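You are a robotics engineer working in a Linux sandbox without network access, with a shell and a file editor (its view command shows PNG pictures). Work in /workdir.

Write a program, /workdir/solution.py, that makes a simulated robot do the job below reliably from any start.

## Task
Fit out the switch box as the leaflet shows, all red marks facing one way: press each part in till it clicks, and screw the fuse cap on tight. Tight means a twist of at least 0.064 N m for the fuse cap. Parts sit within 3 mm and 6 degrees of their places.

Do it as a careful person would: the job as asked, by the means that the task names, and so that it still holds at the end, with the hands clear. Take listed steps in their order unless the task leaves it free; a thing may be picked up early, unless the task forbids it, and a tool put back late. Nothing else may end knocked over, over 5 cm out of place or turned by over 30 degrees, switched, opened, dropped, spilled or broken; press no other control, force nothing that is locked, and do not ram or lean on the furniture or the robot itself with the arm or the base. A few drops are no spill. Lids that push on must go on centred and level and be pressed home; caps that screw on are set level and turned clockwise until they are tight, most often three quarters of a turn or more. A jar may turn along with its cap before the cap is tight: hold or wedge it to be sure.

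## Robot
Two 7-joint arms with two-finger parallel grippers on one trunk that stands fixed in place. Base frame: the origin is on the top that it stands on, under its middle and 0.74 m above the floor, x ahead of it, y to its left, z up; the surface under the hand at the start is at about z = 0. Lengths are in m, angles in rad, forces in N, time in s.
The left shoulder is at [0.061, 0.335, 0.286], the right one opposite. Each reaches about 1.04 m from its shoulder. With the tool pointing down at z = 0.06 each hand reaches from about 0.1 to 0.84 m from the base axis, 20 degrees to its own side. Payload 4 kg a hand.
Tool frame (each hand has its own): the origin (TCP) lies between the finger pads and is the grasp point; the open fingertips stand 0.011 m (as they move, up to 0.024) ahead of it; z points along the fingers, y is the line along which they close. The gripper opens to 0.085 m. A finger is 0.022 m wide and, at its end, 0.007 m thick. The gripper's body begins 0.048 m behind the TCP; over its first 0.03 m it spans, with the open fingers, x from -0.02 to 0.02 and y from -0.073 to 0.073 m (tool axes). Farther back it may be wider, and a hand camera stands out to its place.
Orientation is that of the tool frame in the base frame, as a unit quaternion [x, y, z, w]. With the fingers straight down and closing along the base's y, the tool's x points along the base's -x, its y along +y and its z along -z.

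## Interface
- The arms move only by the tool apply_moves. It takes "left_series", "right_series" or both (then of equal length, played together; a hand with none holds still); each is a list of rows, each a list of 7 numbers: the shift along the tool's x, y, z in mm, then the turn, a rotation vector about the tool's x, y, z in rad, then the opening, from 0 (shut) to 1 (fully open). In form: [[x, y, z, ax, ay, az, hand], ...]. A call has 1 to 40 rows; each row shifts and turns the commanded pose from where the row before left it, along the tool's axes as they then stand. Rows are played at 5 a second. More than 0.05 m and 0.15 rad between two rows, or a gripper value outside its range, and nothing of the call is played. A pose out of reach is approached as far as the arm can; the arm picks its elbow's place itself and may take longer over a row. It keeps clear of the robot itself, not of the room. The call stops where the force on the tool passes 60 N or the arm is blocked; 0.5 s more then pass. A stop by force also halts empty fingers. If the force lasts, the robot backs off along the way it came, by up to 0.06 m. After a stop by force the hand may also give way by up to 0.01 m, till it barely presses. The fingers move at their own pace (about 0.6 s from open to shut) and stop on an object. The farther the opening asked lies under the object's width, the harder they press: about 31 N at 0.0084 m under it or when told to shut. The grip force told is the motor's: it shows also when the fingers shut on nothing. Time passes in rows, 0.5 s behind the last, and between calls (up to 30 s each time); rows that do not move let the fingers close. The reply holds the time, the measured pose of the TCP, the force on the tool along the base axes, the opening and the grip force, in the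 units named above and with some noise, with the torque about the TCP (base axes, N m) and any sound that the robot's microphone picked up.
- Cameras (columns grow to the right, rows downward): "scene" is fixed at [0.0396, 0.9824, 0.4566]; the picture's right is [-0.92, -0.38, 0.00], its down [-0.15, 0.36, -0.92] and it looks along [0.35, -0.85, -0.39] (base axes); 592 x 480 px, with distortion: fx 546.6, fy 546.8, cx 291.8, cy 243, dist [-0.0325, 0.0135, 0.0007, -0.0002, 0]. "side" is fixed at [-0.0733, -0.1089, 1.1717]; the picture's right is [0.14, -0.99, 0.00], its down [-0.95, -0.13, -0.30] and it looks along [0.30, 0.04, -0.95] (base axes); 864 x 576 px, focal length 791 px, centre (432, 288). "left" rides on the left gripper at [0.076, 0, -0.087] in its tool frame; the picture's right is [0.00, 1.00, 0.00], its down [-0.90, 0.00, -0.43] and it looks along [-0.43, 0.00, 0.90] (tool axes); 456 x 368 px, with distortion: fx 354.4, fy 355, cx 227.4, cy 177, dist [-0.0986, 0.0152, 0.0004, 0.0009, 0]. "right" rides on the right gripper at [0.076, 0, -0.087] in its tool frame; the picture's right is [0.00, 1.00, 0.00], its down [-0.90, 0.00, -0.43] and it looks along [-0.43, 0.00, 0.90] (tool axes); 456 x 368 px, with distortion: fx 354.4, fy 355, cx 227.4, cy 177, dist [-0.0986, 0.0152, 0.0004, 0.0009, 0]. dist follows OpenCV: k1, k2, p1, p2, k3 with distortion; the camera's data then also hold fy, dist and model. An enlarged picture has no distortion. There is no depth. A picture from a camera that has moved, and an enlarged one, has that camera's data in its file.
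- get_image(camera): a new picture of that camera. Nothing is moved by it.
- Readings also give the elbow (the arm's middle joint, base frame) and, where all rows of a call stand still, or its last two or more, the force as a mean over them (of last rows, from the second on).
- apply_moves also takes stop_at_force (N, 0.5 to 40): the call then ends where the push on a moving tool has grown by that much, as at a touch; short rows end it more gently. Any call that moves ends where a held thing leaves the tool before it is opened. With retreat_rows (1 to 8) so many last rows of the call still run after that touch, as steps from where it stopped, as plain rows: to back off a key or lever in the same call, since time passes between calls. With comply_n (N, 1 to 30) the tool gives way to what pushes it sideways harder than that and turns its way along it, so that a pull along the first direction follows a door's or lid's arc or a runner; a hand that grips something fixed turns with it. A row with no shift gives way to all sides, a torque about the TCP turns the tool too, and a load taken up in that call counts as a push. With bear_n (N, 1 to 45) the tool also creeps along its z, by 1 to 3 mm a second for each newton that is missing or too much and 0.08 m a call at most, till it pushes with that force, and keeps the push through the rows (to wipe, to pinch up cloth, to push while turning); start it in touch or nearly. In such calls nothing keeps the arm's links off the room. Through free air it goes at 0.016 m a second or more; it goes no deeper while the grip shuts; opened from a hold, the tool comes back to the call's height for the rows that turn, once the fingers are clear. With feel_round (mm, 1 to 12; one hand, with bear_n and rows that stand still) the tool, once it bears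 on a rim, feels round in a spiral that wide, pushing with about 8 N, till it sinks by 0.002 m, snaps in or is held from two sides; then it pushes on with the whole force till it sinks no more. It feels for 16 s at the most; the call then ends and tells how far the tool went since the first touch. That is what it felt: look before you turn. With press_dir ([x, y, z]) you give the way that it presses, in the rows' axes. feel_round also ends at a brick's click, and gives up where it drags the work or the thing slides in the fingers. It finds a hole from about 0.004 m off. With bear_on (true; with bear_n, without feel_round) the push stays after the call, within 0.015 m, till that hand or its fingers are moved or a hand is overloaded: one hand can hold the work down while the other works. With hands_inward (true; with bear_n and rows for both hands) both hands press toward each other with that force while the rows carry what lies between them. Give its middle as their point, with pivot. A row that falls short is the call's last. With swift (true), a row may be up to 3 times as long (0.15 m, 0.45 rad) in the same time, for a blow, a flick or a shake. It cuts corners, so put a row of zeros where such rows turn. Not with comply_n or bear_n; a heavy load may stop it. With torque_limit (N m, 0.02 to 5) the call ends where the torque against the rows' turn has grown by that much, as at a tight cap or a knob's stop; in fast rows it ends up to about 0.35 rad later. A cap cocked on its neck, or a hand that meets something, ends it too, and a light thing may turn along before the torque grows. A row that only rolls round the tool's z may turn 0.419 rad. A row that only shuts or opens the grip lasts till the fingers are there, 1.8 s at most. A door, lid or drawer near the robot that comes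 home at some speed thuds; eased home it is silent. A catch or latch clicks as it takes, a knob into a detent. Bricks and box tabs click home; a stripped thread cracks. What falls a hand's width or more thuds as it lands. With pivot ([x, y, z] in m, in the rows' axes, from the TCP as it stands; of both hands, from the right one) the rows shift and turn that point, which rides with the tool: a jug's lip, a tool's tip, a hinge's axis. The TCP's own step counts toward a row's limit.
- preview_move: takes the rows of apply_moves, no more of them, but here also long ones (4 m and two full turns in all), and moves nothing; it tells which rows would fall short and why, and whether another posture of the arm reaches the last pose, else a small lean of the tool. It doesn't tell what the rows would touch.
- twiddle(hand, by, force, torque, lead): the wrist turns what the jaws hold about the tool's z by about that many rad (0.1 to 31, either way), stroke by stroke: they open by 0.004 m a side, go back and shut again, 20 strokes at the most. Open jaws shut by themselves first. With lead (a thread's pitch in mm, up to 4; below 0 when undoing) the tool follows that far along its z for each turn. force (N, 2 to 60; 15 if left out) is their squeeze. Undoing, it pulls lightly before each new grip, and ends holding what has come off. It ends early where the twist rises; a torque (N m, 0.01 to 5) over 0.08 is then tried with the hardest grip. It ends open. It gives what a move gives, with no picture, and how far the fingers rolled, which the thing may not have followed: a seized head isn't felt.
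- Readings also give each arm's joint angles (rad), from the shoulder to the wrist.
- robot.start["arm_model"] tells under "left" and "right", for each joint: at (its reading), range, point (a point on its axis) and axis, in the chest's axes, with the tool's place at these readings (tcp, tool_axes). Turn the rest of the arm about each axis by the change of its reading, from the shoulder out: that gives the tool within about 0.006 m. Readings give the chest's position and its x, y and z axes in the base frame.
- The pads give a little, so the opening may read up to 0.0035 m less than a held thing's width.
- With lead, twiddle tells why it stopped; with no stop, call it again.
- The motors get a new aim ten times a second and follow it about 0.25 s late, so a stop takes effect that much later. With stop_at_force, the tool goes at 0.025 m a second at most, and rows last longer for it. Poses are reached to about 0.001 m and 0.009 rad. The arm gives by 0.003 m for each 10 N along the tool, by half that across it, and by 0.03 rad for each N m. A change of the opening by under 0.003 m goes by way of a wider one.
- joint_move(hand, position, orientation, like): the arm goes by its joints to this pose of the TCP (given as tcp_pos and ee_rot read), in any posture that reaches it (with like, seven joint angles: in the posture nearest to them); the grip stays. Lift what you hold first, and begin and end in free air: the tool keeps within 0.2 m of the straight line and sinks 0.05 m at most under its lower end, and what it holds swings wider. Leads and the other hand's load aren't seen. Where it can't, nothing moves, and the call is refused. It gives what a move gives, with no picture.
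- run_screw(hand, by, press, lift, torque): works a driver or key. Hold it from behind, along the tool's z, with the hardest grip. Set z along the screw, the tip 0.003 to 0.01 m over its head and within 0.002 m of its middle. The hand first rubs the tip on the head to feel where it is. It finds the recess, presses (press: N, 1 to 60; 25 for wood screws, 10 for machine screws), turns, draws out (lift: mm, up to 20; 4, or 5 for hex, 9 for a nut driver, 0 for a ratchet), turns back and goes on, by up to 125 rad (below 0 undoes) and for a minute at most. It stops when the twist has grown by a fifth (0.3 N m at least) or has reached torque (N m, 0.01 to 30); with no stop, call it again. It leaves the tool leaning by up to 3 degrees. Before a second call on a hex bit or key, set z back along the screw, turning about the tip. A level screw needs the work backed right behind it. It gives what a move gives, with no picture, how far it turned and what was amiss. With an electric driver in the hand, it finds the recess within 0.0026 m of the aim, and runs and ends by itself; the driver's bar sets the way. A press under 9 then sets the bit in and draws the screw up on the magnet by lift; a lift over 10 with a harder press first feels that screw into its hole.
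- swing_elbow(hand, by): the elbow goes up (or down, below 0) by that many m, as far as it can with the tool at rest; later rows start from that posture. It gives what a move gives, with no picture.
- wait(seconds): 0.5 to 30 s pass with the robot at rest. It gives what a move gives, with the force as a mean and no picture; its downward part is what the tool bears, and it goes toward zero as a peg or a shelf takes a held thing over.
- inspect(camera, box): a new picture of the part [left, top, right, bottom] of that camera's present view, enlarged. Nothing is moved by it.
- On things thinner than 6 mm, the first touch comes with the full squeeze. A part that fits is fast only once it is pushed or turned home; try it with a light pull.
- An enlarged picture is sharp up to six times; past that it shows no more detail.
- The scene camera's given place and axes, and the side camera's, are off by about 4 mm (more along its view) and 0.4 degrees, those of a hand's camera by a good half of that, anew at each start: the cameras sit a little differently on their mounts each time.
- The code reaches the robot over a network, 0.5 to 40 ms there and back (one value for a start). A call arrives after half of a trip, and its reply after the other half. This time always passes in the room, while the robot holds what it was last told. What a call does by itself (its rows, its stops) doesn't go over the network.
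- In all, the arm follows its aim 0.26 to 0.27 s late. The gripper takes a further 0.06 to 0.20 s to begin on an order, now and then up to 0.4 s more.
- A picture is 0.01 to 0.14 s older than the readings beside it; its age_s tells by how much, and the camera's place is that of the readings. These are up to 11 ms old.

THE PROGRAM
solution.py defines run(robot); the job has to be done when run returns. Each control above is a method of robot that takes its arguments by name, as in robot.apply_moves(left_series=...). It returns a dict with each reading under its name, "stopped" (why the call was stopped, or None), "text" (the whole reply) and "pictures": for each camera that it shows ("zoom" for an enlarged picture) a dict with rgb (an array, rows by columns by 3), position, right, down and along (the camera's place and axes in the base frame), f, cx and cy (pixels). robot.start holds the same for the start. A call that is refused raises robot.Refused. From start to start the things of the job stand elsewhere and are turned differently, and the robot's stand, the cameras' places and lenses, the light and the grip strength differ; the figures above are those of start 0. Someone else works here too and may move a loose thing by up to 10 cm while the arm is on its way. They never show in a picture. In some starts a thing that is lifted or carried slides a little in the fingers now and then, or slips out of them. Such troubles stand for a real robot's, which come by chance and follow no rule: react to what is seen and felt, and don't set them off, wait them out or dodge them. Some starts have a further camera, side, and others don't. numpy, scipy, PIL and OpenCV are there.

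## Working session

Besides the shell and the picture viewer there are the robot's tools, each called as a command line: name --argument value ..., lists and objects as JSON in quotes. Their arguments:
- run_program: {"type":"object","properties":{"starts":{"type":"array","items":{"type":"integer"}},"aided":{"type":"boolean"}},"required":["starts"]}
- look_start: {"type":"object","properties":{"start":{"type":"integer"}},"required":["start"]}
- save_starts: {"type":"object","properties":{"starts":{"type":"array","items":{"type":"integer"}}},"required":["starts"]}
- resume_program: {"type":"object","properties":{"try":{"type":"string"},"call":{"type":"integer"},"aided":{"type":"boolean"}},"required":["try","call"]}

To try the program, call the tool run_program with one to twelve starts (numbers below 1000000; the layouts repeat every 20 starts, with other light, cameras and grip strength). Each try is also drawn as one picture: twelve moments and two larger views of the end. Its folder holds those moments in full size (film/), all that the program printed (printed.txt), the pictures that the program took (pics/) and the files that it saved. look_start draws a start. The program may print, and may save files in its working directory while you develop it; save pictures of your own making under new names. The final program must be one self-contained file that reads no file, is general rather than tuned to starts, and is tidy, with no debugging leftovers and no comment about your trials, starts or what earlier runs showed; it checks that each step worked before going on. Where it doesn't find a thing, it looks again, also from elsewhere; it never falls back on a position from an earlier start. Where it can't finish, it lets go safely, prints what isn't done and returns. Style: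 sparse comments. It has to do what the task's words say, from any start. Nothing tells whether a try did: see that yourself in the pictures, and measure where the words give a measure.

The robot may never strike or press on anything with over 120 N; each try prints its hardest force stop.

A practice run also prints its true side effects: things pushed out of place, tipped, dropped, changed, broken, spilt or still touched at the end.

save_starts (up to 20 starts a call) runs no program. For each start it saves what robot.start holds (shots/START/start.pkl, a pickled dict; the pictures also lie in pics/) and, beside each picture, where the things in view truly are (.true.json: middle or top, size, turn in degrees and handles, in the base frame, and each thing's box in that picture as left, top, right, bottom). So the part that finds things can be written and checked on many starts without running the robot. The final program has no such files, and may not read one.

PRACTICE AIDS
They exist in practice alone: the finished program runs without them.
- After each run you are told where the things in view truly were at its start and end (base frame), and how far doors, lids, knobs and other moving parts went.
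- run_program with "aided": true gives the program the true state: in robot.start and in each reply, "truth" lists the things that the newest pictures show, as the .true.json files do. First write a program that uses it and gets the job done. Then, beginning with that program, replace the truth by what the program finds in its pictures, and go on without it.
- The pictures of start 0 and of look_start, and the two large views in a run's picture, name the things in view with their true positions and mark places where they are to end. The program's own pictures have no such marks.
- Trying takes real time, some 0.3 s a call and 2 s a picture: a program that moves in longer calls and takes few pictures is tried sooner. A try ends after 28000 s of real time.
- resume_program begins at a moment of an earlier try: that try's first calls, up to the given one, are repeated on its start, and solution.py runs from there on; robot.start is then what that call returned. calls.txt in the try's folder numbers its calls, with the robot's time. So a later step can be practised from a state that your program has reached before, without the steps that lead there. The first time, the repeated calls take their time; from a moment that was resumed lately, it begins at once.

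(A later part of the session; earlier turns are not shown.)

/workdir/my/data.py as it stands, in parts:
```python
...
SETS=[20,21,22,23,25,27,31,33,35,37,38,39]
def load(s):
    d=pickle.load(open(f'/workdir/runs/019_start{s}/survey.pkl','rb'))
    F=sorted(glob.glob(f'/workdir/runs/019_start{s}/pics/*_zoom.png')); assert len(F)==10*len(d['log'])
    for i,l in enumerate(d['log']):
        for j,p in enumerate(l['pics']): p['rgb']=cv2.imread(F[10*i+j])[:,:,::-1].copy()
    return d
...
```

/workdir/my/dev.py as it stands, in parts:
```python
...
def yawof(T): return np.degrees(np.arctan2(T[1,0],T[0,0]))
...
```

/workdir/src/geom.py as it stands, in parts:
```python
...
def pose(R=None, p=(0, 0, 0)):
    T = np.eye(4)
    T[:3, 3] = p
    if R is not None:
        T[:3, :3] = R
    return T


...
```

View /workdir/my/m1.png

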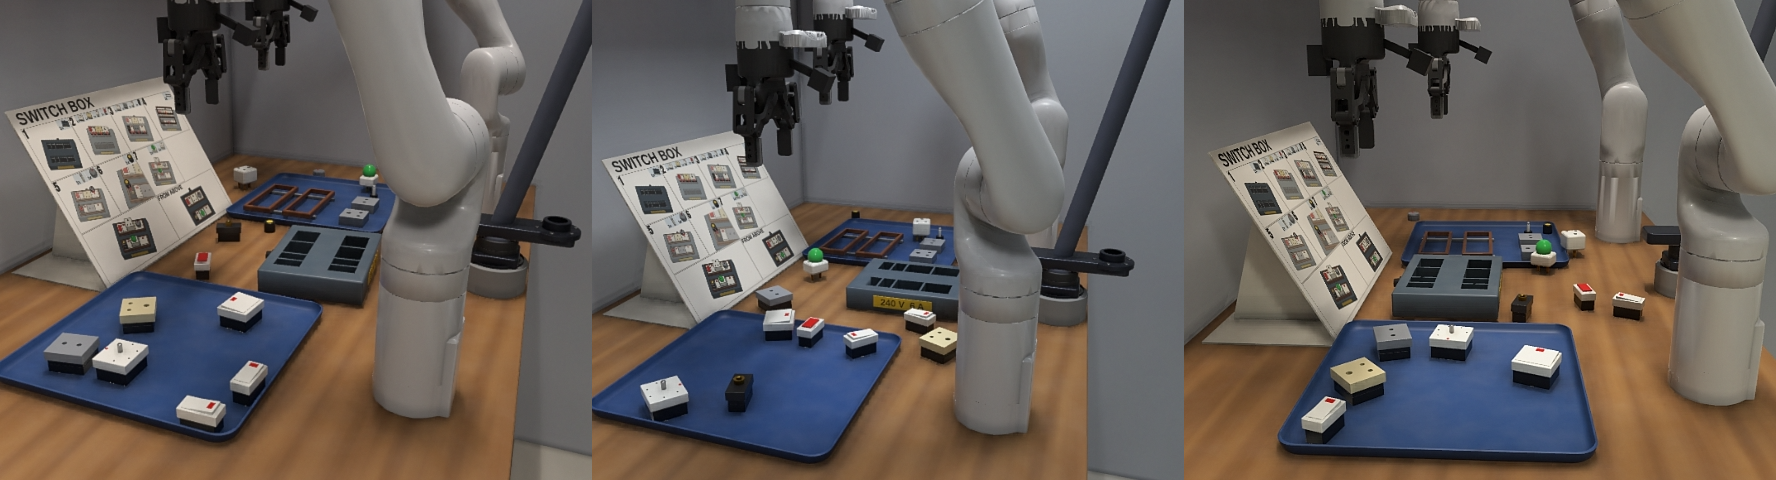

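```bash
cd /workdir && cat src/geom.py
```

```text
import cv2
import numpy as np
from scipy.spatial import ConvexHull
from scipy.spatial.transform import Rotation as Rot

MM = 0.001
X, Y, Z = np.eye(3)


def unit(v):
    return v / (np.linalg.norm(v, axis=-1, keepdims=True) + 1e-12)


def rot(axis, angle):
    return Rot.from_rotvec(np.multiply.outer(angle, axis)).as_matrix()


def rotvec(R):
    return Rot.from_matrix(R).as_rotvec()


def pose(R=None, p=(0, 0, 0)):
    T = np.eye(4)
    T[:3, 3] = p
    if R is not None:
        T[:3, :3] = R
    return T


def inv(T):
    return np.linalg.inv(T)


def apply(T, P):
    return P @ T[:3, :3].T + T[:3, 3]


def shifted(T, d):
    return pose(T[:3, :3], T[:3, 3] + d)


def ring(r, n=24):
    a = np.arange(n) * 2 * np.pi / n
    return r * np.c_[np.cos(a), np.sin(a)]


def rect(w, l):
    return np.array([[w, l], [-w, l], [-w, -l], [w, -l]]) / 2


def level(outline, z, at=(0, 0)):
    return np.c_[outline + at, np.full(len(outline), z)]


def block(w, l, z0, z1, at=(0, 0), r=0):
    if not r:
        return np.r_[level(rect(w, l), z0, at), level(rect(w, l), z1, at)]
    ball = np.concatenate([level(ring(r * np.cos(a), 12), r * np.sin(a)) for a in np.radians(np.arange(-90, 91, 30))])
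    return (block(w - 2 * r, l - 2 * r, z0 + r, z1 - r, at)[:, None] + ball).reshape(-1, 3)


def lathe(*profile, at=(0, 0), n=24):
    return np.concatenate([level(ring(r, n), z, at) for r, z in profile])


def along(a, b, step):
    n = max(1, round(np.linalg.norm(b - a) / step))
    return a + np.outer((np.arange(n) + 0.5) / n, b - a)


class Shape:
    """Convex solids and flat marks, given in mm as (points, paint), sampled along edges and faces."""

    def __init__(self, solids, marks=(), step=1.0):
        edges, faces, planes = [], [], []
        rng = np.random.default_rng(0)
        for points, paint in solids:
            hull = ConvexHull(points)
            normal = hull.equations[:, :3]
            planes.append(np.unique(hull.equations.round(6), axis=0) * [1, 1, 1, MM])
            for i, corners in enumerate(hull.simplices):
                for k, j in enumerate(hull.neighbors[i]):
                    bend = normal[i] @ normal[j]
                    if j > i and bend < 0.9999:
                        a, b = points[np.delete(corners, k)]
                        edges += [[*p, *unit(b - a), *normal[i], *normal[j], bend < 0.6, np.linalg.norm(b - a) / len(s), 0]
                                  for s in [along(a, b, step)] for p in s]
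            tri = points[hull.simplices]
            area = np.linalg.norm(np.cross(tri[:, 1] - tri[:, 0], tri[:, 2] - tri[:, 0]), axis=1) / 2
            n = int(area.sum() / (3 * step) ** 2) + 1
            pick = np.searchsorted(np.cumsum(area), (np.arange(n) + 0.5) / n * area.sum())
            spots = np.einsum('nk,nkd->nd', rng.dirichlet([1, 1, 1], n), tri[pick])
            faces += [(p, normal[i], area.sum() / n, paint) for p, i in zip(spots, pick)]
        for outline, paint in marks:
            ahead, middle = np.roll(outline, -1, axis=0), outline.mean(0)
            up = np.cross(outline - middle, ahead - middle).sum(0) / 2
            area, up = np.linalg.norm(up), unit(up)
            for a, b in zip(outline, ahead):
                edges += [[*p, *unit(b - a), *up, *up, 1, np.linalg.norm(b - a) / len(s), 1]
                          for s in [along(a, b, step)] for p in s]
            faces = [f for f in faces if abs((f[0] - middle) @ up) > 0.4
                     or (np.cross(ahead - outline, f[0] - outline) @ up < 0).any()]
            spots = np.concatenate([middle + k * (outline[::len(outline) // 4] - middle) for k in (0.3, 0.65)])
            faces += [(p + 0.3 * up, up, area / len(spots), paint) for p in spots]
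        edges = np.array(edges)
        self.point, self.tangent, self.side = edges[:, :3] * MM, edges[:, 3:6], edges[:, 6:12].reshape(-1, 2, 3)
        self.crease, self.length, self.mark = edges[:, 12] > 0, edges[:, 13], edges[:, 14] > 0
        self.spot, self.normal, self.area, self.paint = (np.array(v) for v in zip(*faces))
        self.spot = self.spot * MM
        self.planes, self.first = np.concatenate(planes), np.cumsum([0] + [len(p) for p in planes[:-1]])
        corners = np.concatenate([s[0] for s in solids]) * MM
        self.corners = corners[ConvexHull(corners).vertices]
        self.middle = (corners.min(0) + corners.max(0)) / 2
        self.radius = np.linalg.norm(self.corners - self.middle, axis=1).max()

    def hides(self, P, eye, margin=-0.15 * MM):
        d = P @ self.planes[:, :3].T + self.planes[:, 3] - margin
        rate = self.planes[:, :3] @ eye + self.planes[:, 3] - margin - d
        t = -d / np.where(np.abs(rate) < 1e-9, 1e-9, rate)
        enter = np.maximum.reduceat(np.where(rate <= -1e-9, t, 0), self.first, axis=1)
        leave = np.minimum.reduceat(np.where(rate <= -1e-9, 1, t), self.first, axis=1)
        return (np.maximum(enter, 0) < np.minimum(leave, 1)).any(1)

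    def distance(self, P):
        return np.maximum.reduceat(P @ self.planes[:, :3].T + self.planes[:, 3], self.first, axis=1).min(1)

    def edges_seen(self, eye):
        facing = np.einsum('nkd,nd->nk', self.side, unit(eye - self.point))
        front = (facing > 0).sum(1)
        i = np.flatnonzero((front == 1) | (front == 2) & self.crease & (facing.min(1) > 0.08))
        return i[~self.hides(self.point[i], eye)]

    def spots_seen(self, eye):
        facing = np.einsum('nd,nd->n', self.normal, unit(eye - self.spot))
        i = np.flatnonzero(facing > 0.15)
        i = i[~self.hides(self.spot[i], eye)]
        return i, self.area[i] * facing[i]


class View:
    """One undistorted picture with the pose of its camera."""

    def __init__(self, picture, mount=np.eye(4)):
        axes = Rot.from_matrix(np.c_[picture['right'], picture['down'], picture['along']]).as_matrix()
        self.given = pose(axes, picture['position'])
        self.T = self.given @ mount
        self.f, self.centre = picture['f'], np.array([picture['cx'], picture['cy']]) - 0.5
        self.rgb = cv2.GaussianBlur(picture['rgb'].astype(np.float32), (0, 0), 0.8)
        self.size = np.array(self.rgb.shape[1::-1])
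        self.blockers = []

    @property
    def eye(self):
        return self.T[:3, 3]

    def project(self, P):
        c = (P - self.eye) @ self.T[:3, :3]
        return c[..., :2] / np.maximum(c[..., 2:], 1e-3) * self.f + self.centre

    def ground(self, uv, z):
        d = np.concatenate([(uv - self.centre) / self.f, np.ones_like(uv[..., :1])], -1) @ self.T[:3, :3].T
        return self.eye + d * (z - self.eye[2]) / np.minimum(d[..., 2:], -1e-3)

    def scale(self, p):
        return self.f / ((p - self.eye) @ self.T[:3, 2])

    def shows(self, P, border=3):
        uv = self.project(P)
        ok = ((uv > border) & (uv < self.size - 1 - border)).all(1)
        for shape, T, margin in self.blockers:
            back = inv(T)
            ok[ok] = ~shape.hides(apply(back, P[ok]), apply(back, self.eye), margin)
        return ok

    def outline(self, shape, T):
        """Indices, places, pixels and pixel normals of the shape's visible edge samples."""
        i = shape.edges_seen(apply(inv(T), self.eye))
        i = i[self.shows(apply(T, shape.point[i]))]
        P = apply(T, shape.point[i])
        uv = self.project(P)
        t = self.project(P + 1e-4 * shape.tangent[i] @ T[:3, :3].T) - uv
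        seen = np.linalg.norm(t, axis=1) / (1e-4 * self.scale(P)) * shape.length[i]
        return i, P, uv, unit(t[:, ::-1] * [1, -1]), seen


def sample(image, uv):
    uv = uv.astype(np.float32)
    return cv2.remap(image, uv[..., 0], uv[..., 1], cv2.INTER_LINEAR, borderMode=cv2.BORDER_REPLICATE)


def find_edges(view, uv, normal, reach):
    """Offset in pixels to the likeliest edge along each normal, and its contrast."""
    n = int(reach) + 3
    steps = np.arange(-n - 1, n + 2)
    line = uv[:, None] + steps[:, None] * normal[:, None]
    aside = 1.2 * normal[:, None, ::-1] * [1, -1]
    profile = (sample(view.rgb, line) + sample(view.rgb, line + aside) + sample(view.rgb, line - aside)) / 3
    slope = np.linalg.norm(profile[:, 2:] - profile[:, :-2], axis=2)
    contrast = slope / (np.linalg.norm(profile[:, 1:-1], axis=2) + 40)
    a, b, c = slope[:, :-2], slope[:, 1:-1], slope[:, 2:]
    worth = np.where((b >= a) & (b > c), np.sqrt(np.minimum(contrast[:, 1:-1], 0.25)), 0)
    k = np.argmax(worth * np.exp(-(steps[2:-2] / reach) ** 2), axis=1)
    rows = np.arange(len(uv))
    a, b, c = a[rows, k], b[rows, k], c[rows, k]
    return steps[2:-2][k] + (a - c) / np.minimum(2 * (a - 2 * b + c), -1e-6), worth[rows, k] ** 2


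def edge_terms(view, shape, T, reach):
    """Edge misses in m, their weights, and their slopes by a shift and a turn of the shape about its middle."""
    i, P, uv, normal, seen = view.outline(shape, T)
    if not len(i):
        return i, P, np.zeros((0, 3)), np.zeros(0), np.zeros(0), seen
    scale = view.scale(P)
    miss, contrast = find_edges(view, uv, normal, max(reach * scale.mean(), 1.5))
    pull = np.c_[normal, -np.einsum('nd,nd->n', normal, uv - view.centre) / view.f] @ view.T[:3, :3].T
    return i, P, pull, miss / scale, np.clip((contrast - 0.012) / 0.04, 0, 1), seen


def nudge(T, d, about):
    R = Rot.from_rotvec(d[3:]).as_matrix()
    return pose(R, about + d[:3] - R @ about) @ T


def refine(shape, views, T, slack, reaches=(3, 2, 1.2, 0.7, 0.5), axes=np.eye(3)):
    """Fits the pose to the pictures' edges; slack is the leeway for shifts and turns along the given axes."""
    start, frame = T, np.kron(np.eye(2), axes)
    prior = frame @ np.diag(1 / np.square(slack)) @ frame.T
    for reach in np.array(reaches) * MM:
        middle = apply(T, shape.middle)
        _, P, pull, miss, sure, seen = (np.concatenate(v) for v in zip(*(edge_terms(v, shape, T, reach) for v in views)))
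        J = np.c_[pull, np.cross(P - middle, pull)]
        off = np.r_[middle - apply(start, shape.middle), rotvec(T[:3, :3] @ start[:3, :3].T)]
        d = np.zeros(6)
        for width in (1, 0.5, 0.35):
            w = sure * seen / (1 + ((miss - J @ d) / (width * reach)) ** 2) ** 2 / (1.5 * reach) ** 2
            d = np.linalg.solve(J.T * w @ J + prior, J.T * w @ miss - prior @ off)
        T = nudge(T, d, middle)
    return T


def support(shape, views, T, within=0.6 * MM):
    """Share of the visible outline that lies on edges in the pictures, and the visible length in mm."""
    found = total = 0
    for view in views:
        i, P, _, miss, sure, seen = edge_terms(view, shape, T, within)
        if len(i):
            found += (sure * seen)[np.abs(miss) < max(within, 1 / view.scale(P).mean())].sum()
            total += seen.sum()
    return found / max(total, 1), total


def calibrate(shape, views, T, slack):
    """Fits the camera's place on its mount together with the pose of one thing seen from several sides."""
    mount, prior = np.eye(4), np.diag(1 / np.square([*slack, 0.004, 0.004, 0.004, 0.007, 0.007, 0.007]))
    off = np.zeros(12)
    for reach in np.array([5, 4, 3, 2, 1.5, 1, 0.7, 0.7]) * MM:
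        middle, rows = apply(T, shape.middle), []
        for view in views:
            view.T = view.given @ mount
            _, P, pull, miss, sure, seen = edge_terms(view, shape, T, reach)
            R = view.T[:3, :3]
            rows.append((np.c_[pull, np.cross(P - middle, pull), -pull @ R, -np.cross(P - view.eye, pull) @ R], miss, sure * seen))
        J, miss, sure = (np.concatenate(v) for v in zip(*rows))
        d = np.zeros(12)
        for width in (1, 0.5, 0.35):
            w = sure / (1 + ((miss - J @ d) / (width * reach)) ** 2) ** 2 / (1.5 * reach) ** 2
            d = np.linalg.solve(J.T * w @ J + prior, J.T * w @ miss - prior @ off)
        off += d
        T, mount = nudge(T, d[:6], middle), mount @ nudge(np.eye(4), d[6:], np.zeros(3))
    for view in views:
        view.T = view.given @ mount
    return T, mount
```

```bash
cd /workdir && cat src/kin.py src/parts.py my/explib2.py my/data.py my/dev.py my/truth.py my/mk.sh my/mont.py
```

```text
from geom import *


class Chain:
    """Kinematics of one arm, for many postures at once."""

    def __init__(self, model, chest):
        self.range = np.array(model['range'])
        self.axis, self.point = np.array(model['axis'], float), np.array(model['point']) + chest
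        self.axis /= np.linalg.norm(self.axis, axis=1)[:, None]
        self.tool = pose(Rot.from_matrix(np.array(model['tool_axes']).T).as_matrix(), np.array(model['tcp']) + chest)
        links = self.links(-np.array([model['at']]))[0]
        self.point = np.einsum('jab,jb->ja', links[:, :3, :3], self.point) + links[:, :3, 3]
        self.axis = np.einsum('jab,jb->ja', links[:, :3, :3], self.axis)
        self.tool = links[6] @ self.tool
        self.sign = np.sign(self.axis[:, 1] + self.axis[:, 2])
        self.shoulder = np.r_[self.point[0, :2], self.point[1, 2]]
        self.upper, self.fore, self.hand = np.diff([*self.point[[1, 3, 5], 2], self.tool[2, 3]])

    def links(self, q):
        out, T = np.empty((len(q), 7, 4, 4)), np.eye(4)
        for j in range(7):
            E = np.tile(np.eye(4), (len(q), 1, 1))
            E[:, :3, :3] = rot(self.axis[j], q[:, j])
            E[:, :3, 3] = self.point[j] - E[:, :3, :3] @ self.point[j]
            out[:, j] = T = T @ E
        return out

    def solve(self, T):
        """Elbow-up postures for tool poses T, and which of them are valid."""
        Y, Z = np.eye(3)[1:]
        w = T[:, :3, 3] - self.hand * T[:, :3, 2] - self.shoulder
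        d = np.linalg.norm(w, axis=1)
        a, b = self.upper, self.fore
        q = np.zeros((len(T), 7))
        q[:, 0] = np.arctan2(w[:, 1], w[:, 0])
        q[:, 3] = np.arccos(np.clip((d * d - a * a - b * b) / (2 * a * b), -0.9, 0.99))
        q[:, 1] = np.arccos(w[:, 2] / d) - np.arctan2(b * np.sin(q[:, 3]), a + b * np.cos(q[:, 3]))
        W = (rot(Z, q[:, 0]) @ rot(Y, q[:, 1] + q[:, 3])).transpose(0, 2, 1) @ T[:, :3, :3] @ self.tool[:3, :3].T
        q[:, 4] = np.arctan(W[:, 1, 2] / (W[:, 0, 2] + 1e-12))
        W = rot(Z, -q[:, 4]) @ W
        q[:, 5] = np.arctan2(W[:, 0, 2], W[:, 2, 2])
        q[:, 6] = np.arctan2(W[:, 1, 0], W[:, 1, 1])
        q *= self.sign
        for _ in range(5):
            L = self.links(q)
            now = L[:, 6] @ self.tool
            err = np.c_[T[:, :3, 3] - now[:, :3, 3],
                        0.3 * Rot.from_matrix(T[:, :3, :3] @ now[:, :3, :3].transpose(0, 2, 1)).as_rotvec()]
            ax = np.einsum('njab,jb->nja', L[:, :, :3, :3], self.axis)
            pt = np.einsum('njab,jb->nja', L[:, :, :3, :3], self.point) + L[:, :, :3, 3]
            J = np.concatenate([np.cross(ax, now[:, None, :3, 3] - pt), 0.3 * ax], 2)
            q += (J @ np.linalg.solve(J.transpose(0, 2, 1) @ J + 1e-5 * np.eye(6), err[..., None]))[..., 0]
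        q[:, 6] = (q[:, 6] + np.pi) % (2 * np.pi) - np.pi
        ok = (np.linalg.norm(err, axis=1) < 1e-3) & (q > self.range[:, 0] + 0.04).all(1) & (q < self.range[:, 1] - 0.04).all(1)
        return q, ok
from geom import *

SLOT_X, SLOT_Y = (-62.5, -37.5, 0, 50), (42.5, -42.5)
THREE_PINS, TWO_PINS = ((3.9, (0, 11.1)), (2.9, (9.55, -11.1)), (2.9, (-9.55, -11.1))), ((2.9, (9.55, 0)), (2.9, (-9.55, 0)))


def module(width, paint):
    return [(block(width, 45, 18.2, 30), paint), (block(width - 4.4, 40, 0, 18.2), 'black')]


def holes(pattern, z):
    return [(level(ring(r, 16), z, at), 'hole') for r, at in pattern]


def pins(pattern, z):
    return [(lathe((r - 0.4, 0), (r - 0.4, z), at=at, n=12), 'pin') for r, at in pattern]


def switch(width):
    rocker, mark = block(width - 5, 36, 30, 31), level(rect(10, 6), 0, (0, 12))
    rocker[4:, 2], mark[:, 2] = 32.6 + 0.075 * rocker[4:, 1], 32.7 + 0.075 * mark[:, 1]
    return Shape(module(width, 'white') + [(rocker, 'white')], [(mark, 'red')])


def dial():
    dots = [(1, (-17 * np.sin(a), -17 * np.cos(a))) for a in np.radians([-120, -60, 0, 60, 120])]
    return Shape(module(49.2, 'white') + [(lathe((3, 30), (3, 41)), 'steel')],
                 holes(dots, 30) + [(level(ring(1.8, 12), 30, (0, 20)), 'red')])


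SHAPES = {
    'box': Shape([(block(199, 159, 0, 42), 'slate'), (block(14, 15, 14, 28, (0, 87)), 'black')],
                 [(level(rect(46.3 if x >= 0 else 21.3, 41), 42, (x, y)), 'black') for x in SLOT_X for y in SLOT_Y], 2.5),
    'pilot lamp': Shape(module(24.2, 'white') + [(block(15.7, 29.8, 30, 33), 'red')]),
    'narrow switch': switch(24.2),
    'wide switch': switch(49.2),
    'three-pin socket': Shape(module(49.3, 'cream'), holes(THREE_PINS, 30)),
    'two-pin socket': Shape(module(49.3, 'grey'), holes(TWO_PINS, 30)),
    'fan regulator': dial(),
    'fuse holder': Shape(module(24.0, 'black') + [(lathe((6.7, 30), (6.7, 36)), 'brass')], holes([(4.4, (0, 0))], 36)),
    'frame': Shape([(block(163, 5.7, 0, 10, (0, y)), 'brown') for y in (-26.7, 26.7)]
                   + [(block(5.7, 54, 0, 9.8, (x, 0)), 'brown') for x in (-78.65, 78.65)], step=2),
    'fuse': Shape([(lathe((3.05, 0), (3.05, 31.7), n=16), 'steel')]),
    'knob': Shape([(lathe((14.9, 0), (14.9, 15.3), (13.7, 16.5), n=32), 'grey')], [(level(rect(3.2, 11), 16.9, (0, 7)), 'red')]),
    'fuse cap': Shape([(lathe((11, 0), (11, 18.5), (9, 20), n=32), 'black')], [(level(ring(6.1, 16), 20), 'yellow')]),
    'adaptor': Shape([(block(39.8, 41.8, 16.5, 48, r=2.6), 'white')] + pins(THREE_PINS, 16.5), holes(THREE_PINS, 48)),
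    'night lamp': Shape([(block(40, 33.8, 16, 36, r=2.6), 'white'), (lathe((14, 36), (15.2, 47), (12.6, 55.6), (6.6, 61)), 'green')]
                        + pins(TWO_PINS, 16)),
    'fuse stand': Shape([(lathe((9.1, 0), (9.1, 12.2)), 'black')]),
}
import pickle,time
np.set_printoptions(precision=2,suppress=True,linewidth=170)
DOWN=np.diag([-1.,1,-1])
def tip(g): return np.sqrt(0.05715**2-(g/2-0.0049)**2)-0.0325
class Arm:
    def __init__(s,robot,h):
        s.robot,s.h,s.r=robot,h,robot.start
        s.chain=Chain(pickle.load(open('/workdir/shots/0/start.pkl','rb'))['arm_model'][h] if 'arm_model' not in robot.start else robot.start['arm_model'][h],np.array([0,0,0.2859]))
        s.cmd=s.T; s.gap=s.r[h+'_finger_gap']; s.mount=np.eye(4)
        p=pickle.load(open('/workdir/shots/0/start.pkl','rb')) if h not in robot.start['pictures'] else robot.start
        s.cam=inv(pose(Rot.from_quat(p[h+'_ee_rot']).as_matrix(),p[h+'_tcp_pos']))@View(p['pictures'][h]).given
    @property
    def T(s): return pose(Rot.from_quat(s.r[s.h+'_ee_rot']).as_matrix(),s.r[s.h+'_tcp_pos'])
    @property
    def q(s): return np.array(s.r[s.h+'_joint angles'])
    def rows(s,rows,**k):
        s.r=s.robot.apply_moves(**{s.h+'_series':[[float(v) for v in r]+[float(np.clip(s.gap/0.085,0,1))] for r in rows]},**k)
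        for r in rows: s.cmd=s.cmd@pose(Rot.from_rotvec(r[3:]).as_matrix(),np.array(r[:3])*MM)
        if s.r['stopped'] or 'bear_n' in k: s.cmd=s.T
        return s.r
    def line(s,T,step=0.04,**k):
        D=inv(s.cmd)@T; rv=rotvec(D[:3,:3]); n=int(max(np.linalg.norm(D[:3,3])/step,np.linalg.norm(rv)/0.14))+1
        return s.rows([[*(Rot.from_rotvec(-rv*i/n).apply(D[:3,3])/n/MM),*(rv/n)] for i in range(n)],**k)
    def grip(s,g): s.gap=g; return s.rows([[0]*6])
    def go(s,T):
        q,ok=s.chain.solve(T[None]); assert ok[0],T
        d=(q[0,6]-s.q[6])*s.chain.sign[6]
        if abs(d)>0.8:
            n=int(abs(d)/0.4)+1; s.rows([[0,0,0,0,0,d/n]]*n)
        s.r=s.robot.joint_move(hand=s.h,position=T[:3,3].tolist(),orientation=Rot.from_matrix(T[:3,:3]).as_quat().tolist(),like=q[0].tolist()); s.cmd=T
    def look(s,P,pad=0.008):
        c=apply(inv(s.T@s.cam@s.mount),P); x=c[:,:2]/c[:,2:]; x*=1-0.0986*(x**2).sum(1,keepdims=True)
        uv=x*354.4+[227.4,177]; w=pad/c[:,2].mean()*354
        b=np.clip(np.r_[uv.min(0)-w,uv.max(0)+w],0,[456,368,456,368])
        return View(s.robot.inspect(camera=s.h,box=[int(round(v)) for v in b])['pictures']['zoom'],s.mount)
    def aim(s,p,R,dist): return pose(R,np.array(p)-R@(s.cam[:3,3]+s.cam[:3,2]*dist))
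    def say(s,tag):
        t=s.r['text'].split('\n'); keep=[l for l in t if not l.startswith(('left_','right_','chest','t:')) and 'joints allow' not in l]
        print(tag,'t',s.r['t'],'p',s.T[:3,3]*1000,'F',s.r[s.h+'_contact_force'],'Tq',s.r[s.h+'_ft_torque'],'gap',s.r[s.h+'_finger_gap'],s.r[s.h+'_grasp_force'],'|',' / '.join(keep))
def tp(robot,name,k=0):
    t=[t for t in robot.start['truth'] if t['name'].startswith(name)][k]
    return pose(rot(Z,np.radians(t['yaw'])),[*t['centre'][:2],t['foot_top_z'][0]])
def show(T): return (T[:3,3]*1000).round(2), np.degrees([np.arctan2(T[1,0],T[0,0]),T[0,2],T[1,2]]).round(2)
FLAT=[.01,.01,3e-4,1e-4,1e-4,.1]
def calib(A,B,yaws):
    V=[]
    for y in yaws:
        A.go(A.aim(apply(B,[0,0,0.04]*np.ones(3)),rot(Z,y)@DOWN,0.30)); V.append(A.look(apply(B,SHAPES['box'].corners),0.0))
    B,A.mount=calibrate(SHAPES['box'],V,B,[.01,.01,3e-4,1e-4,1e-4,.1])
    print('mount',A.mount[:3,3]*1000,np.degrees(rotvec(A.mount[:3,:3])),show(B),[show(refine(SHAPES['box'],[v],B,FLAT))[0] for v in V])
    return B
def feasible(A,Ts): return A.chain.solve(np.array(Ts))[1].all()
from dev import *
SETS=[20,21,22,23,25,27,31,33,35,37,38,39]
def load(s):
    d=pickle.load(open(f'/workdir/runs/019_start{s}/survey.pkl','rb'))
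    F=sorted(glob.glob(f'/workdir/runs/019_start{s}/pics/*_zoom.png')); assert len(F)==10*len(d['log'])
    for i,l in enumerate(d['log']):
        for j,p in enumerate(l['pics']): p['rgb']=cv2.imread(F[10*i+j])[:,:,::-1].copy()
    return d
def K(p): return np.array([[p['f'],0,p['cx']-0.5],[0,p['f'],p['cy']-0.5],[0,0,1]])
def R(p): return np.c_[p['right'],p['down'],p['along']]
import sys,json,glob,pickle; sys.path[:0]=['/workdir/src','/workdir/my']
from geom import *
from truth import truth
from mont import mont
np.set_printoptions(precision=3,suppress=True,linewidth=170)
def loadpic(f):
    d=json.load(open(f[:-4]+'.json')); d={k:(np.array(v) if isinstance(v,list) else v) for k,v in d.items()}
    d['rgb']=cv2.imread(f)[:,:,::-1].copy(); return d
def draw(view,items,k=1):
    im=cv2.resize(np.clip(view.rgb,0,255).astype(np.uint8)[:,:,::-1],None,fx=k,fy=k)
    for shape,T in items:
        i,P,uv,n,seen=view.outline(shape,T)
        for p in uv: cv2.circle(im,tuple((((p+0.5)*k-0.5)*16).astype(int)),10,(255,0,255),-1,cv2.LINE_AA,4)
    return im
def ortho(view,T,z,w,l,res=8,grid=10):
    xs=(np.arange(w*res)+0.5)/res-w/2; ys=l/2-(np.arange(l*res)+0.5)/res
    P=np.stack([*np.meshgrid(xs,ys),np.full((len(ys),len(xs)),z)],-1)*MM
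    im=np.clip(sample(view.rgb,view.project(apply(T,P))),0,255).astype(np.uint8)[:,:,::-1].copy()
    if grid:
      for x in np.arange(-200,201,grid):
        for y in np.arange(-200,201,grid): cv2.circle(im,(int((x+w/2)*res),int((l/2-y)*res)),2 if x==0 or y==0 else 1,(0,255,0),-1)
    return im
def yawof(T): return np.degrees(np.arctan2(T[1,0],T[0,0]))
def tiltof(T): return np.degrees(np.arccos(np.clip(T[2,2],-1,1)))
def ptruth(t): return pose(rot(Z,np.radians(t['yaw'])),[*t['centre'][:2],t['foot_top_z'][0]])
import json,pickle
def truth(s):
    d=pickle.load(open(f'/workdir/shots/{s}/start.pkl','rb'))
    T={}
    for c in d['pictures']:
        for t in json.load(open(f'/workdir/shots/{s}/pics/000_{c}.true.json'))['things']:
            T[(t['name'],tuple(t['centre']))]=t
    return [T[k] for k in sorted(T)]
cd /workdir; cat "$@" | grep -v '^from \(geom\|kin\|parts\) import' > solution.py
import cv2, numpy as np, sys
def mont(files, cols, out, scale=1.0):
    ims=[cv2.imread(f) if isinstance(f,str) else f for f in files]
    ims=[cv2.resize(i,None,fx=scale,fy=scale,interpolation=cv2.INTER_AREA if scale<1 else cv2.INTER_CUBIC) for i in ims]
    h=max(i.shape[0] for i in ims); w=max(i.shape[1] for i in ims)
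    rows=(len(ims)+cols-1)//cols
    M=np.zeros((rows*h,cols*w,3),np.uint8)
    for k,i in enumerate(ims):
        r,c=divmod(k,cols); M[r*h:r*h+i.shape[0],c*w:c*w+i.shape[1]]=i
    cv2.imwrite(out,M)
if __name__=='__main__':
    mont(sys.argv[4:],int(sys.argv[2]),sys.argv[1],float(sys.argv[3]))
```

```bash
cd /workdir; ls my runs
```

```text
my:
data.py
dev.py
exp1.py
exp10.py
exp11.py
exp12.py
exp13.py
exp2.py
exp3.py
exp4.py
exp5.py
exp6.py
exp7.py
exp8.py
exp9.py
explib.py
explib2.py
m1.png
m2.png
maps.py
mk.sh
mont.py
t1.py
t2.py
t3.py
t4.py
t5.py
truth.py

runs:
002_start0
003_start0
004_start18
005_start4
006_start4
007_start0
008_start0
009_start9
010_start9
011_start9
012_start9
013_start9
014_start9
015_start9
016_start9
017_start9
018_start1
018_start10
018_start14
018_start3
018_start6
018_start9
019_start20
019_start21
019_start22
019_start23
019_start25
019_start27
019_start31
019_start33
019_start35
019_start37
019_start38
019_start39
```

```bash
cd /workdir/my && cat exp13.py && python3 -c "
from data import *
for s in SETS:
    d=load(s); print(s,len(d['log']),[ (l['hand'][0], round(yawof(pose(Rot.from_quat(l['r'][l['hand']+'_ee_rot']).as_matrix())))) for l in d['log']], list(d['start']['pictures']))
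d=load(20)
print(d['start'].keys())
for t in d['start']['truth']: print({k:v for k,v in t.items() if k not in('box','boxes')})
"
```

```text
def run(robot):
    A={h:Arm(robot,h) for h in ('left','right')}; log=[]; n=0
    for h,y in (('left',0.28),('right',-0.25)):
        a=A[h]; Ts=np.array([pose(rot(Z,k*np.pi/2+0.3)@DOWN,[0.30,y,0.36]) for k in range(4)])
        q,ok=a.chain.solve(Ts); o=[i for i in np.argsort(q[:,6]) if ok[i]]
        if abs(a.q[6]-q[o[0],6])>abs(a.q[6]-q[o[-1],6]): o=o[::-1]
        a.todo=Ts[o]; k=np.argmin(abs(q[:,6]-a.q[6])+9*~ok)
        a.r=robot.joint_move(hand=h,position=Ts[k,:3,3].tolist(),orientation=Rot.from_matrix(Ts[k,:3,:3]).as_quat().tolist(),like=q[k].tolist()); a.cmd=Ts[k]
    for h,a in A.items():
        for T in a.todo:
            a.go(T); pics=[robot.inspect(camera=h,box=[0,0,456,368])['pictures']['zoom']]
            for i in range(3):
                for j in range(3):
                    pics.append(robot.inspect(camera=h,box=[max(0,152*j-4),max(0,123*i-3),min(456,152*j+156),min(368,123*i+126)])['pictures']['zoom'])
            log.append(dict(hand=h,r={k:v for k,v in a.r.items() if k!='pictures'},pics=[{k:v for k,v in p.items() if k!='rgb'} for p in pics]))
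    pickle.dump(dict(start={k:v for k,v in robot.start.items()},log=log),open('survey.pkl','wb'))
20 7 [('l', -163), ('l', -73), ('l', 17), ('l', 107), ('r', 107), ('r', 17), ('r', -73)] ['scene', 'right', 'left', 'side']
21 7 [('l', -163), ('l', -73), ('l', 17), ('l', 107), ('r', 107), ('r', 17), ('r', -73)] ['scene', 'right', 'left', 'side']
22 7 [('l', -163), ('l', -73), ('l', 17), ('l', 107), ('r', 107), ('r', 17), ('r', -73)] ['scene', 'right', 'left', 'side']
23 7 [('l', -163), ('l', -73), ('l', 17), ('l', 107), ('r', 107), ('r', 17), ('r', -73)] ['scene', 'right', 'left', 'side']
25 7 [('l', -163), ('l', -73), ('l', 17), ('l', 107), ('r', 107), ('r', 17), ('r', -73)] ['scene', 'right', 'left', 'side']
27 7 [('l', 107), ('l', 17), ('l', -73), ('l', -163), ('r', 107), ('r', 17), ('r', -73)] ['scene', 'right', 'left', 'side']
31 7 [('l', -163), ('l', -73), ('l', 17), ('l', 107), ('r', 107), ('r', 17), ('r', -73)] ['scene', 'right', 'left', 'side']
33 7 [('l', -163), ('l', -73), ('l', 17), ('l', 107), ('r', 107), ('r', 17), ('r', -73)] ['scene', 'right', 'left', 'side']
35 7 [('l', -163), ('l', -73), ('l', 17), ('l', 107), ('r', 107), ('r', 17), ('r', -73)] ['scene', 'right', 'left', 'side']
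37 7 [('l', -163), ('l', -73), ('l', 17), ('l', 107), ('r', 107), ('r', 17), ('r', -73)] ['scene', 'right', 'left', 'side']
38 7 [('l', -163), ('l', -73), ('l', 17), ('l', 107), ('r', 107), ('r', 17), ('r', -73)] ['scene', 'right', 'left', 'side']
39 7 [('l', -163), ('l', -73), ('l', 17), ('l', 107), ('r', 107), ('r', 17), ('r', -73)] ['scene', 'right', 'left', 'side']
dict_keys(['stopped', 'text', 't', 'left_tcp_pos', 'left_ee_rot', 'left_contact_force', 'left_ft_torque', 'left_finger_gap', 'left_grasp_force', 'left_joint angles', 'left_elbow', 'right_tcp_pos', 'right_ee_rot', 'right_contact_force', 'right_ft_torque', 'right_finger_gap', 'right_grasp_force', 'right_joint angles', 'right_elbow', 'chest position', 'chest axes', 'truth', 'pictures', 'arm_model'])
{'name': 'cartridge fuse', 'centre': [0.272, -0.378, 0.02], 'size': [0.006, 0.006, 0.032], 'yaw': -89.0, 'tilt': 0, 'foot_top_z': [0.004, 0.036]}
{'name': 'switch box', 'centre': [0.361, -0.03, 0.021], 'size': [0.2, 0.176, 0.042], 'yaw': -92.0, 'tilt': 0, 'foot_top_z': [0.0, 0.042]}
{'name': 'pilot lamp module', 'centre': [0.623, 0.242, 0.017], 'size': [0.024, 0.045, 0.033], 'yaw': 92.0, 'tilt': 0, 'foot_top_z': [0.0, 0.033]}
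{'name': 'narrow switch module', 'centre': [0.43, 0.408, 0.021], 'size': [0.024, 0.045, 0.034], 'yaw': 12.0, 'tilt': 0, 'foot_top_z': [0.004, 0.038]}
{'name': 'three-pin socket module', 'centre': [0.401, 0.334, 0.019], 'size': [0.049, 0.045, 0.03], 'yaw': 92.0, 'tilt': 0, 'foot_top_z': [0.004, 0.034]}
{'name': 'fan regulator module', 'centre': [0.306, 0.366, 0.025], 'size': [0.049, 0.045, 0.041], 'yaw': -153.0, 'tilt': 0, 'foot_top_z': [0.004, 0.045]}
{'name': 'fuse holder module', 'centre': [0.491, 0.362, 0.022], 'size': [0.024, 0.045, 0.036], 'yaw': -151.0, 'tilt': 0, 'foot_top_z': [0.004, 0.04]}
{'name': 'narrow switch module', 'centre': [0.257, 0.23, 0.021], 'size': [0.024, 0.045, 0.034], 'yaw': -179.0, 'tilt': 0, 'foot_top_z': [0.004, 0.038]}
{'name': 'two-pin socket module', 'centre': [0.307, 0.522, 0.015], 'size': [0.049, 0.045, 0.03], 'yaw': -49.0, 'tilt': 0, 'foot_top_z': [0.0, 0.03]}
{'name': 'wide switch module', 'centre': [0.196, -0.036, 0.017], 'size': [0.049, 0.045, 0.034], 'yaw': -30.0, 'tilt': 0, 'foot_top_z': [0.0, 0.034]}
{'name': 'trim frame', 'centre': [0.38, -0.271, 0.016], 'size': [0.163, 0.059, 0.01], 'yaw': -89.0, 'tilt': 0, 'foot_top_z': [0.011, 0.022]}
{'name': 'trim frame', 'centre': [0.465, -0.27, 0.016], 'size': [0.163, 0.059, 0.01], 'yaw': -89.0, 'tilt': 0, 'foot_top_z': [0.011, 0.022]}
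{'name': 'regulator knob', 'centre': [0.425, -0.544, 0.009], 'size': [0.03, 0.03, 0.017], 'yaw': 38.0, 'tilt': 0, 'foot_top_z': [0.0, 0.017]}
{'name': 'fuse cap', 'centre': [0.298, -0.439, 0.014], 'size': [0.022, 0.022, 0.02], 'yaw': -72.0, 'tilt': 0, 'foot_top_z': [0.004, 0.024]}
{'name': 'three-pin adaptor', 'centre': [0.153, 0.09, 0.024], 'size': [0.04, 0.042, 0.048], 'yaw': -30.0, 'tilt': 0, 'foot_top_z': [0.0, 0.048]}
{'name': 'plug-in night lamp', 'centre': [0.224, -0.288, 0.026], 'size': [0.04, 0.034, 0.061], 'yaw': -93.0, 'tilt': 47, 'foot_top_z': [-0.007, 0.06]}
```

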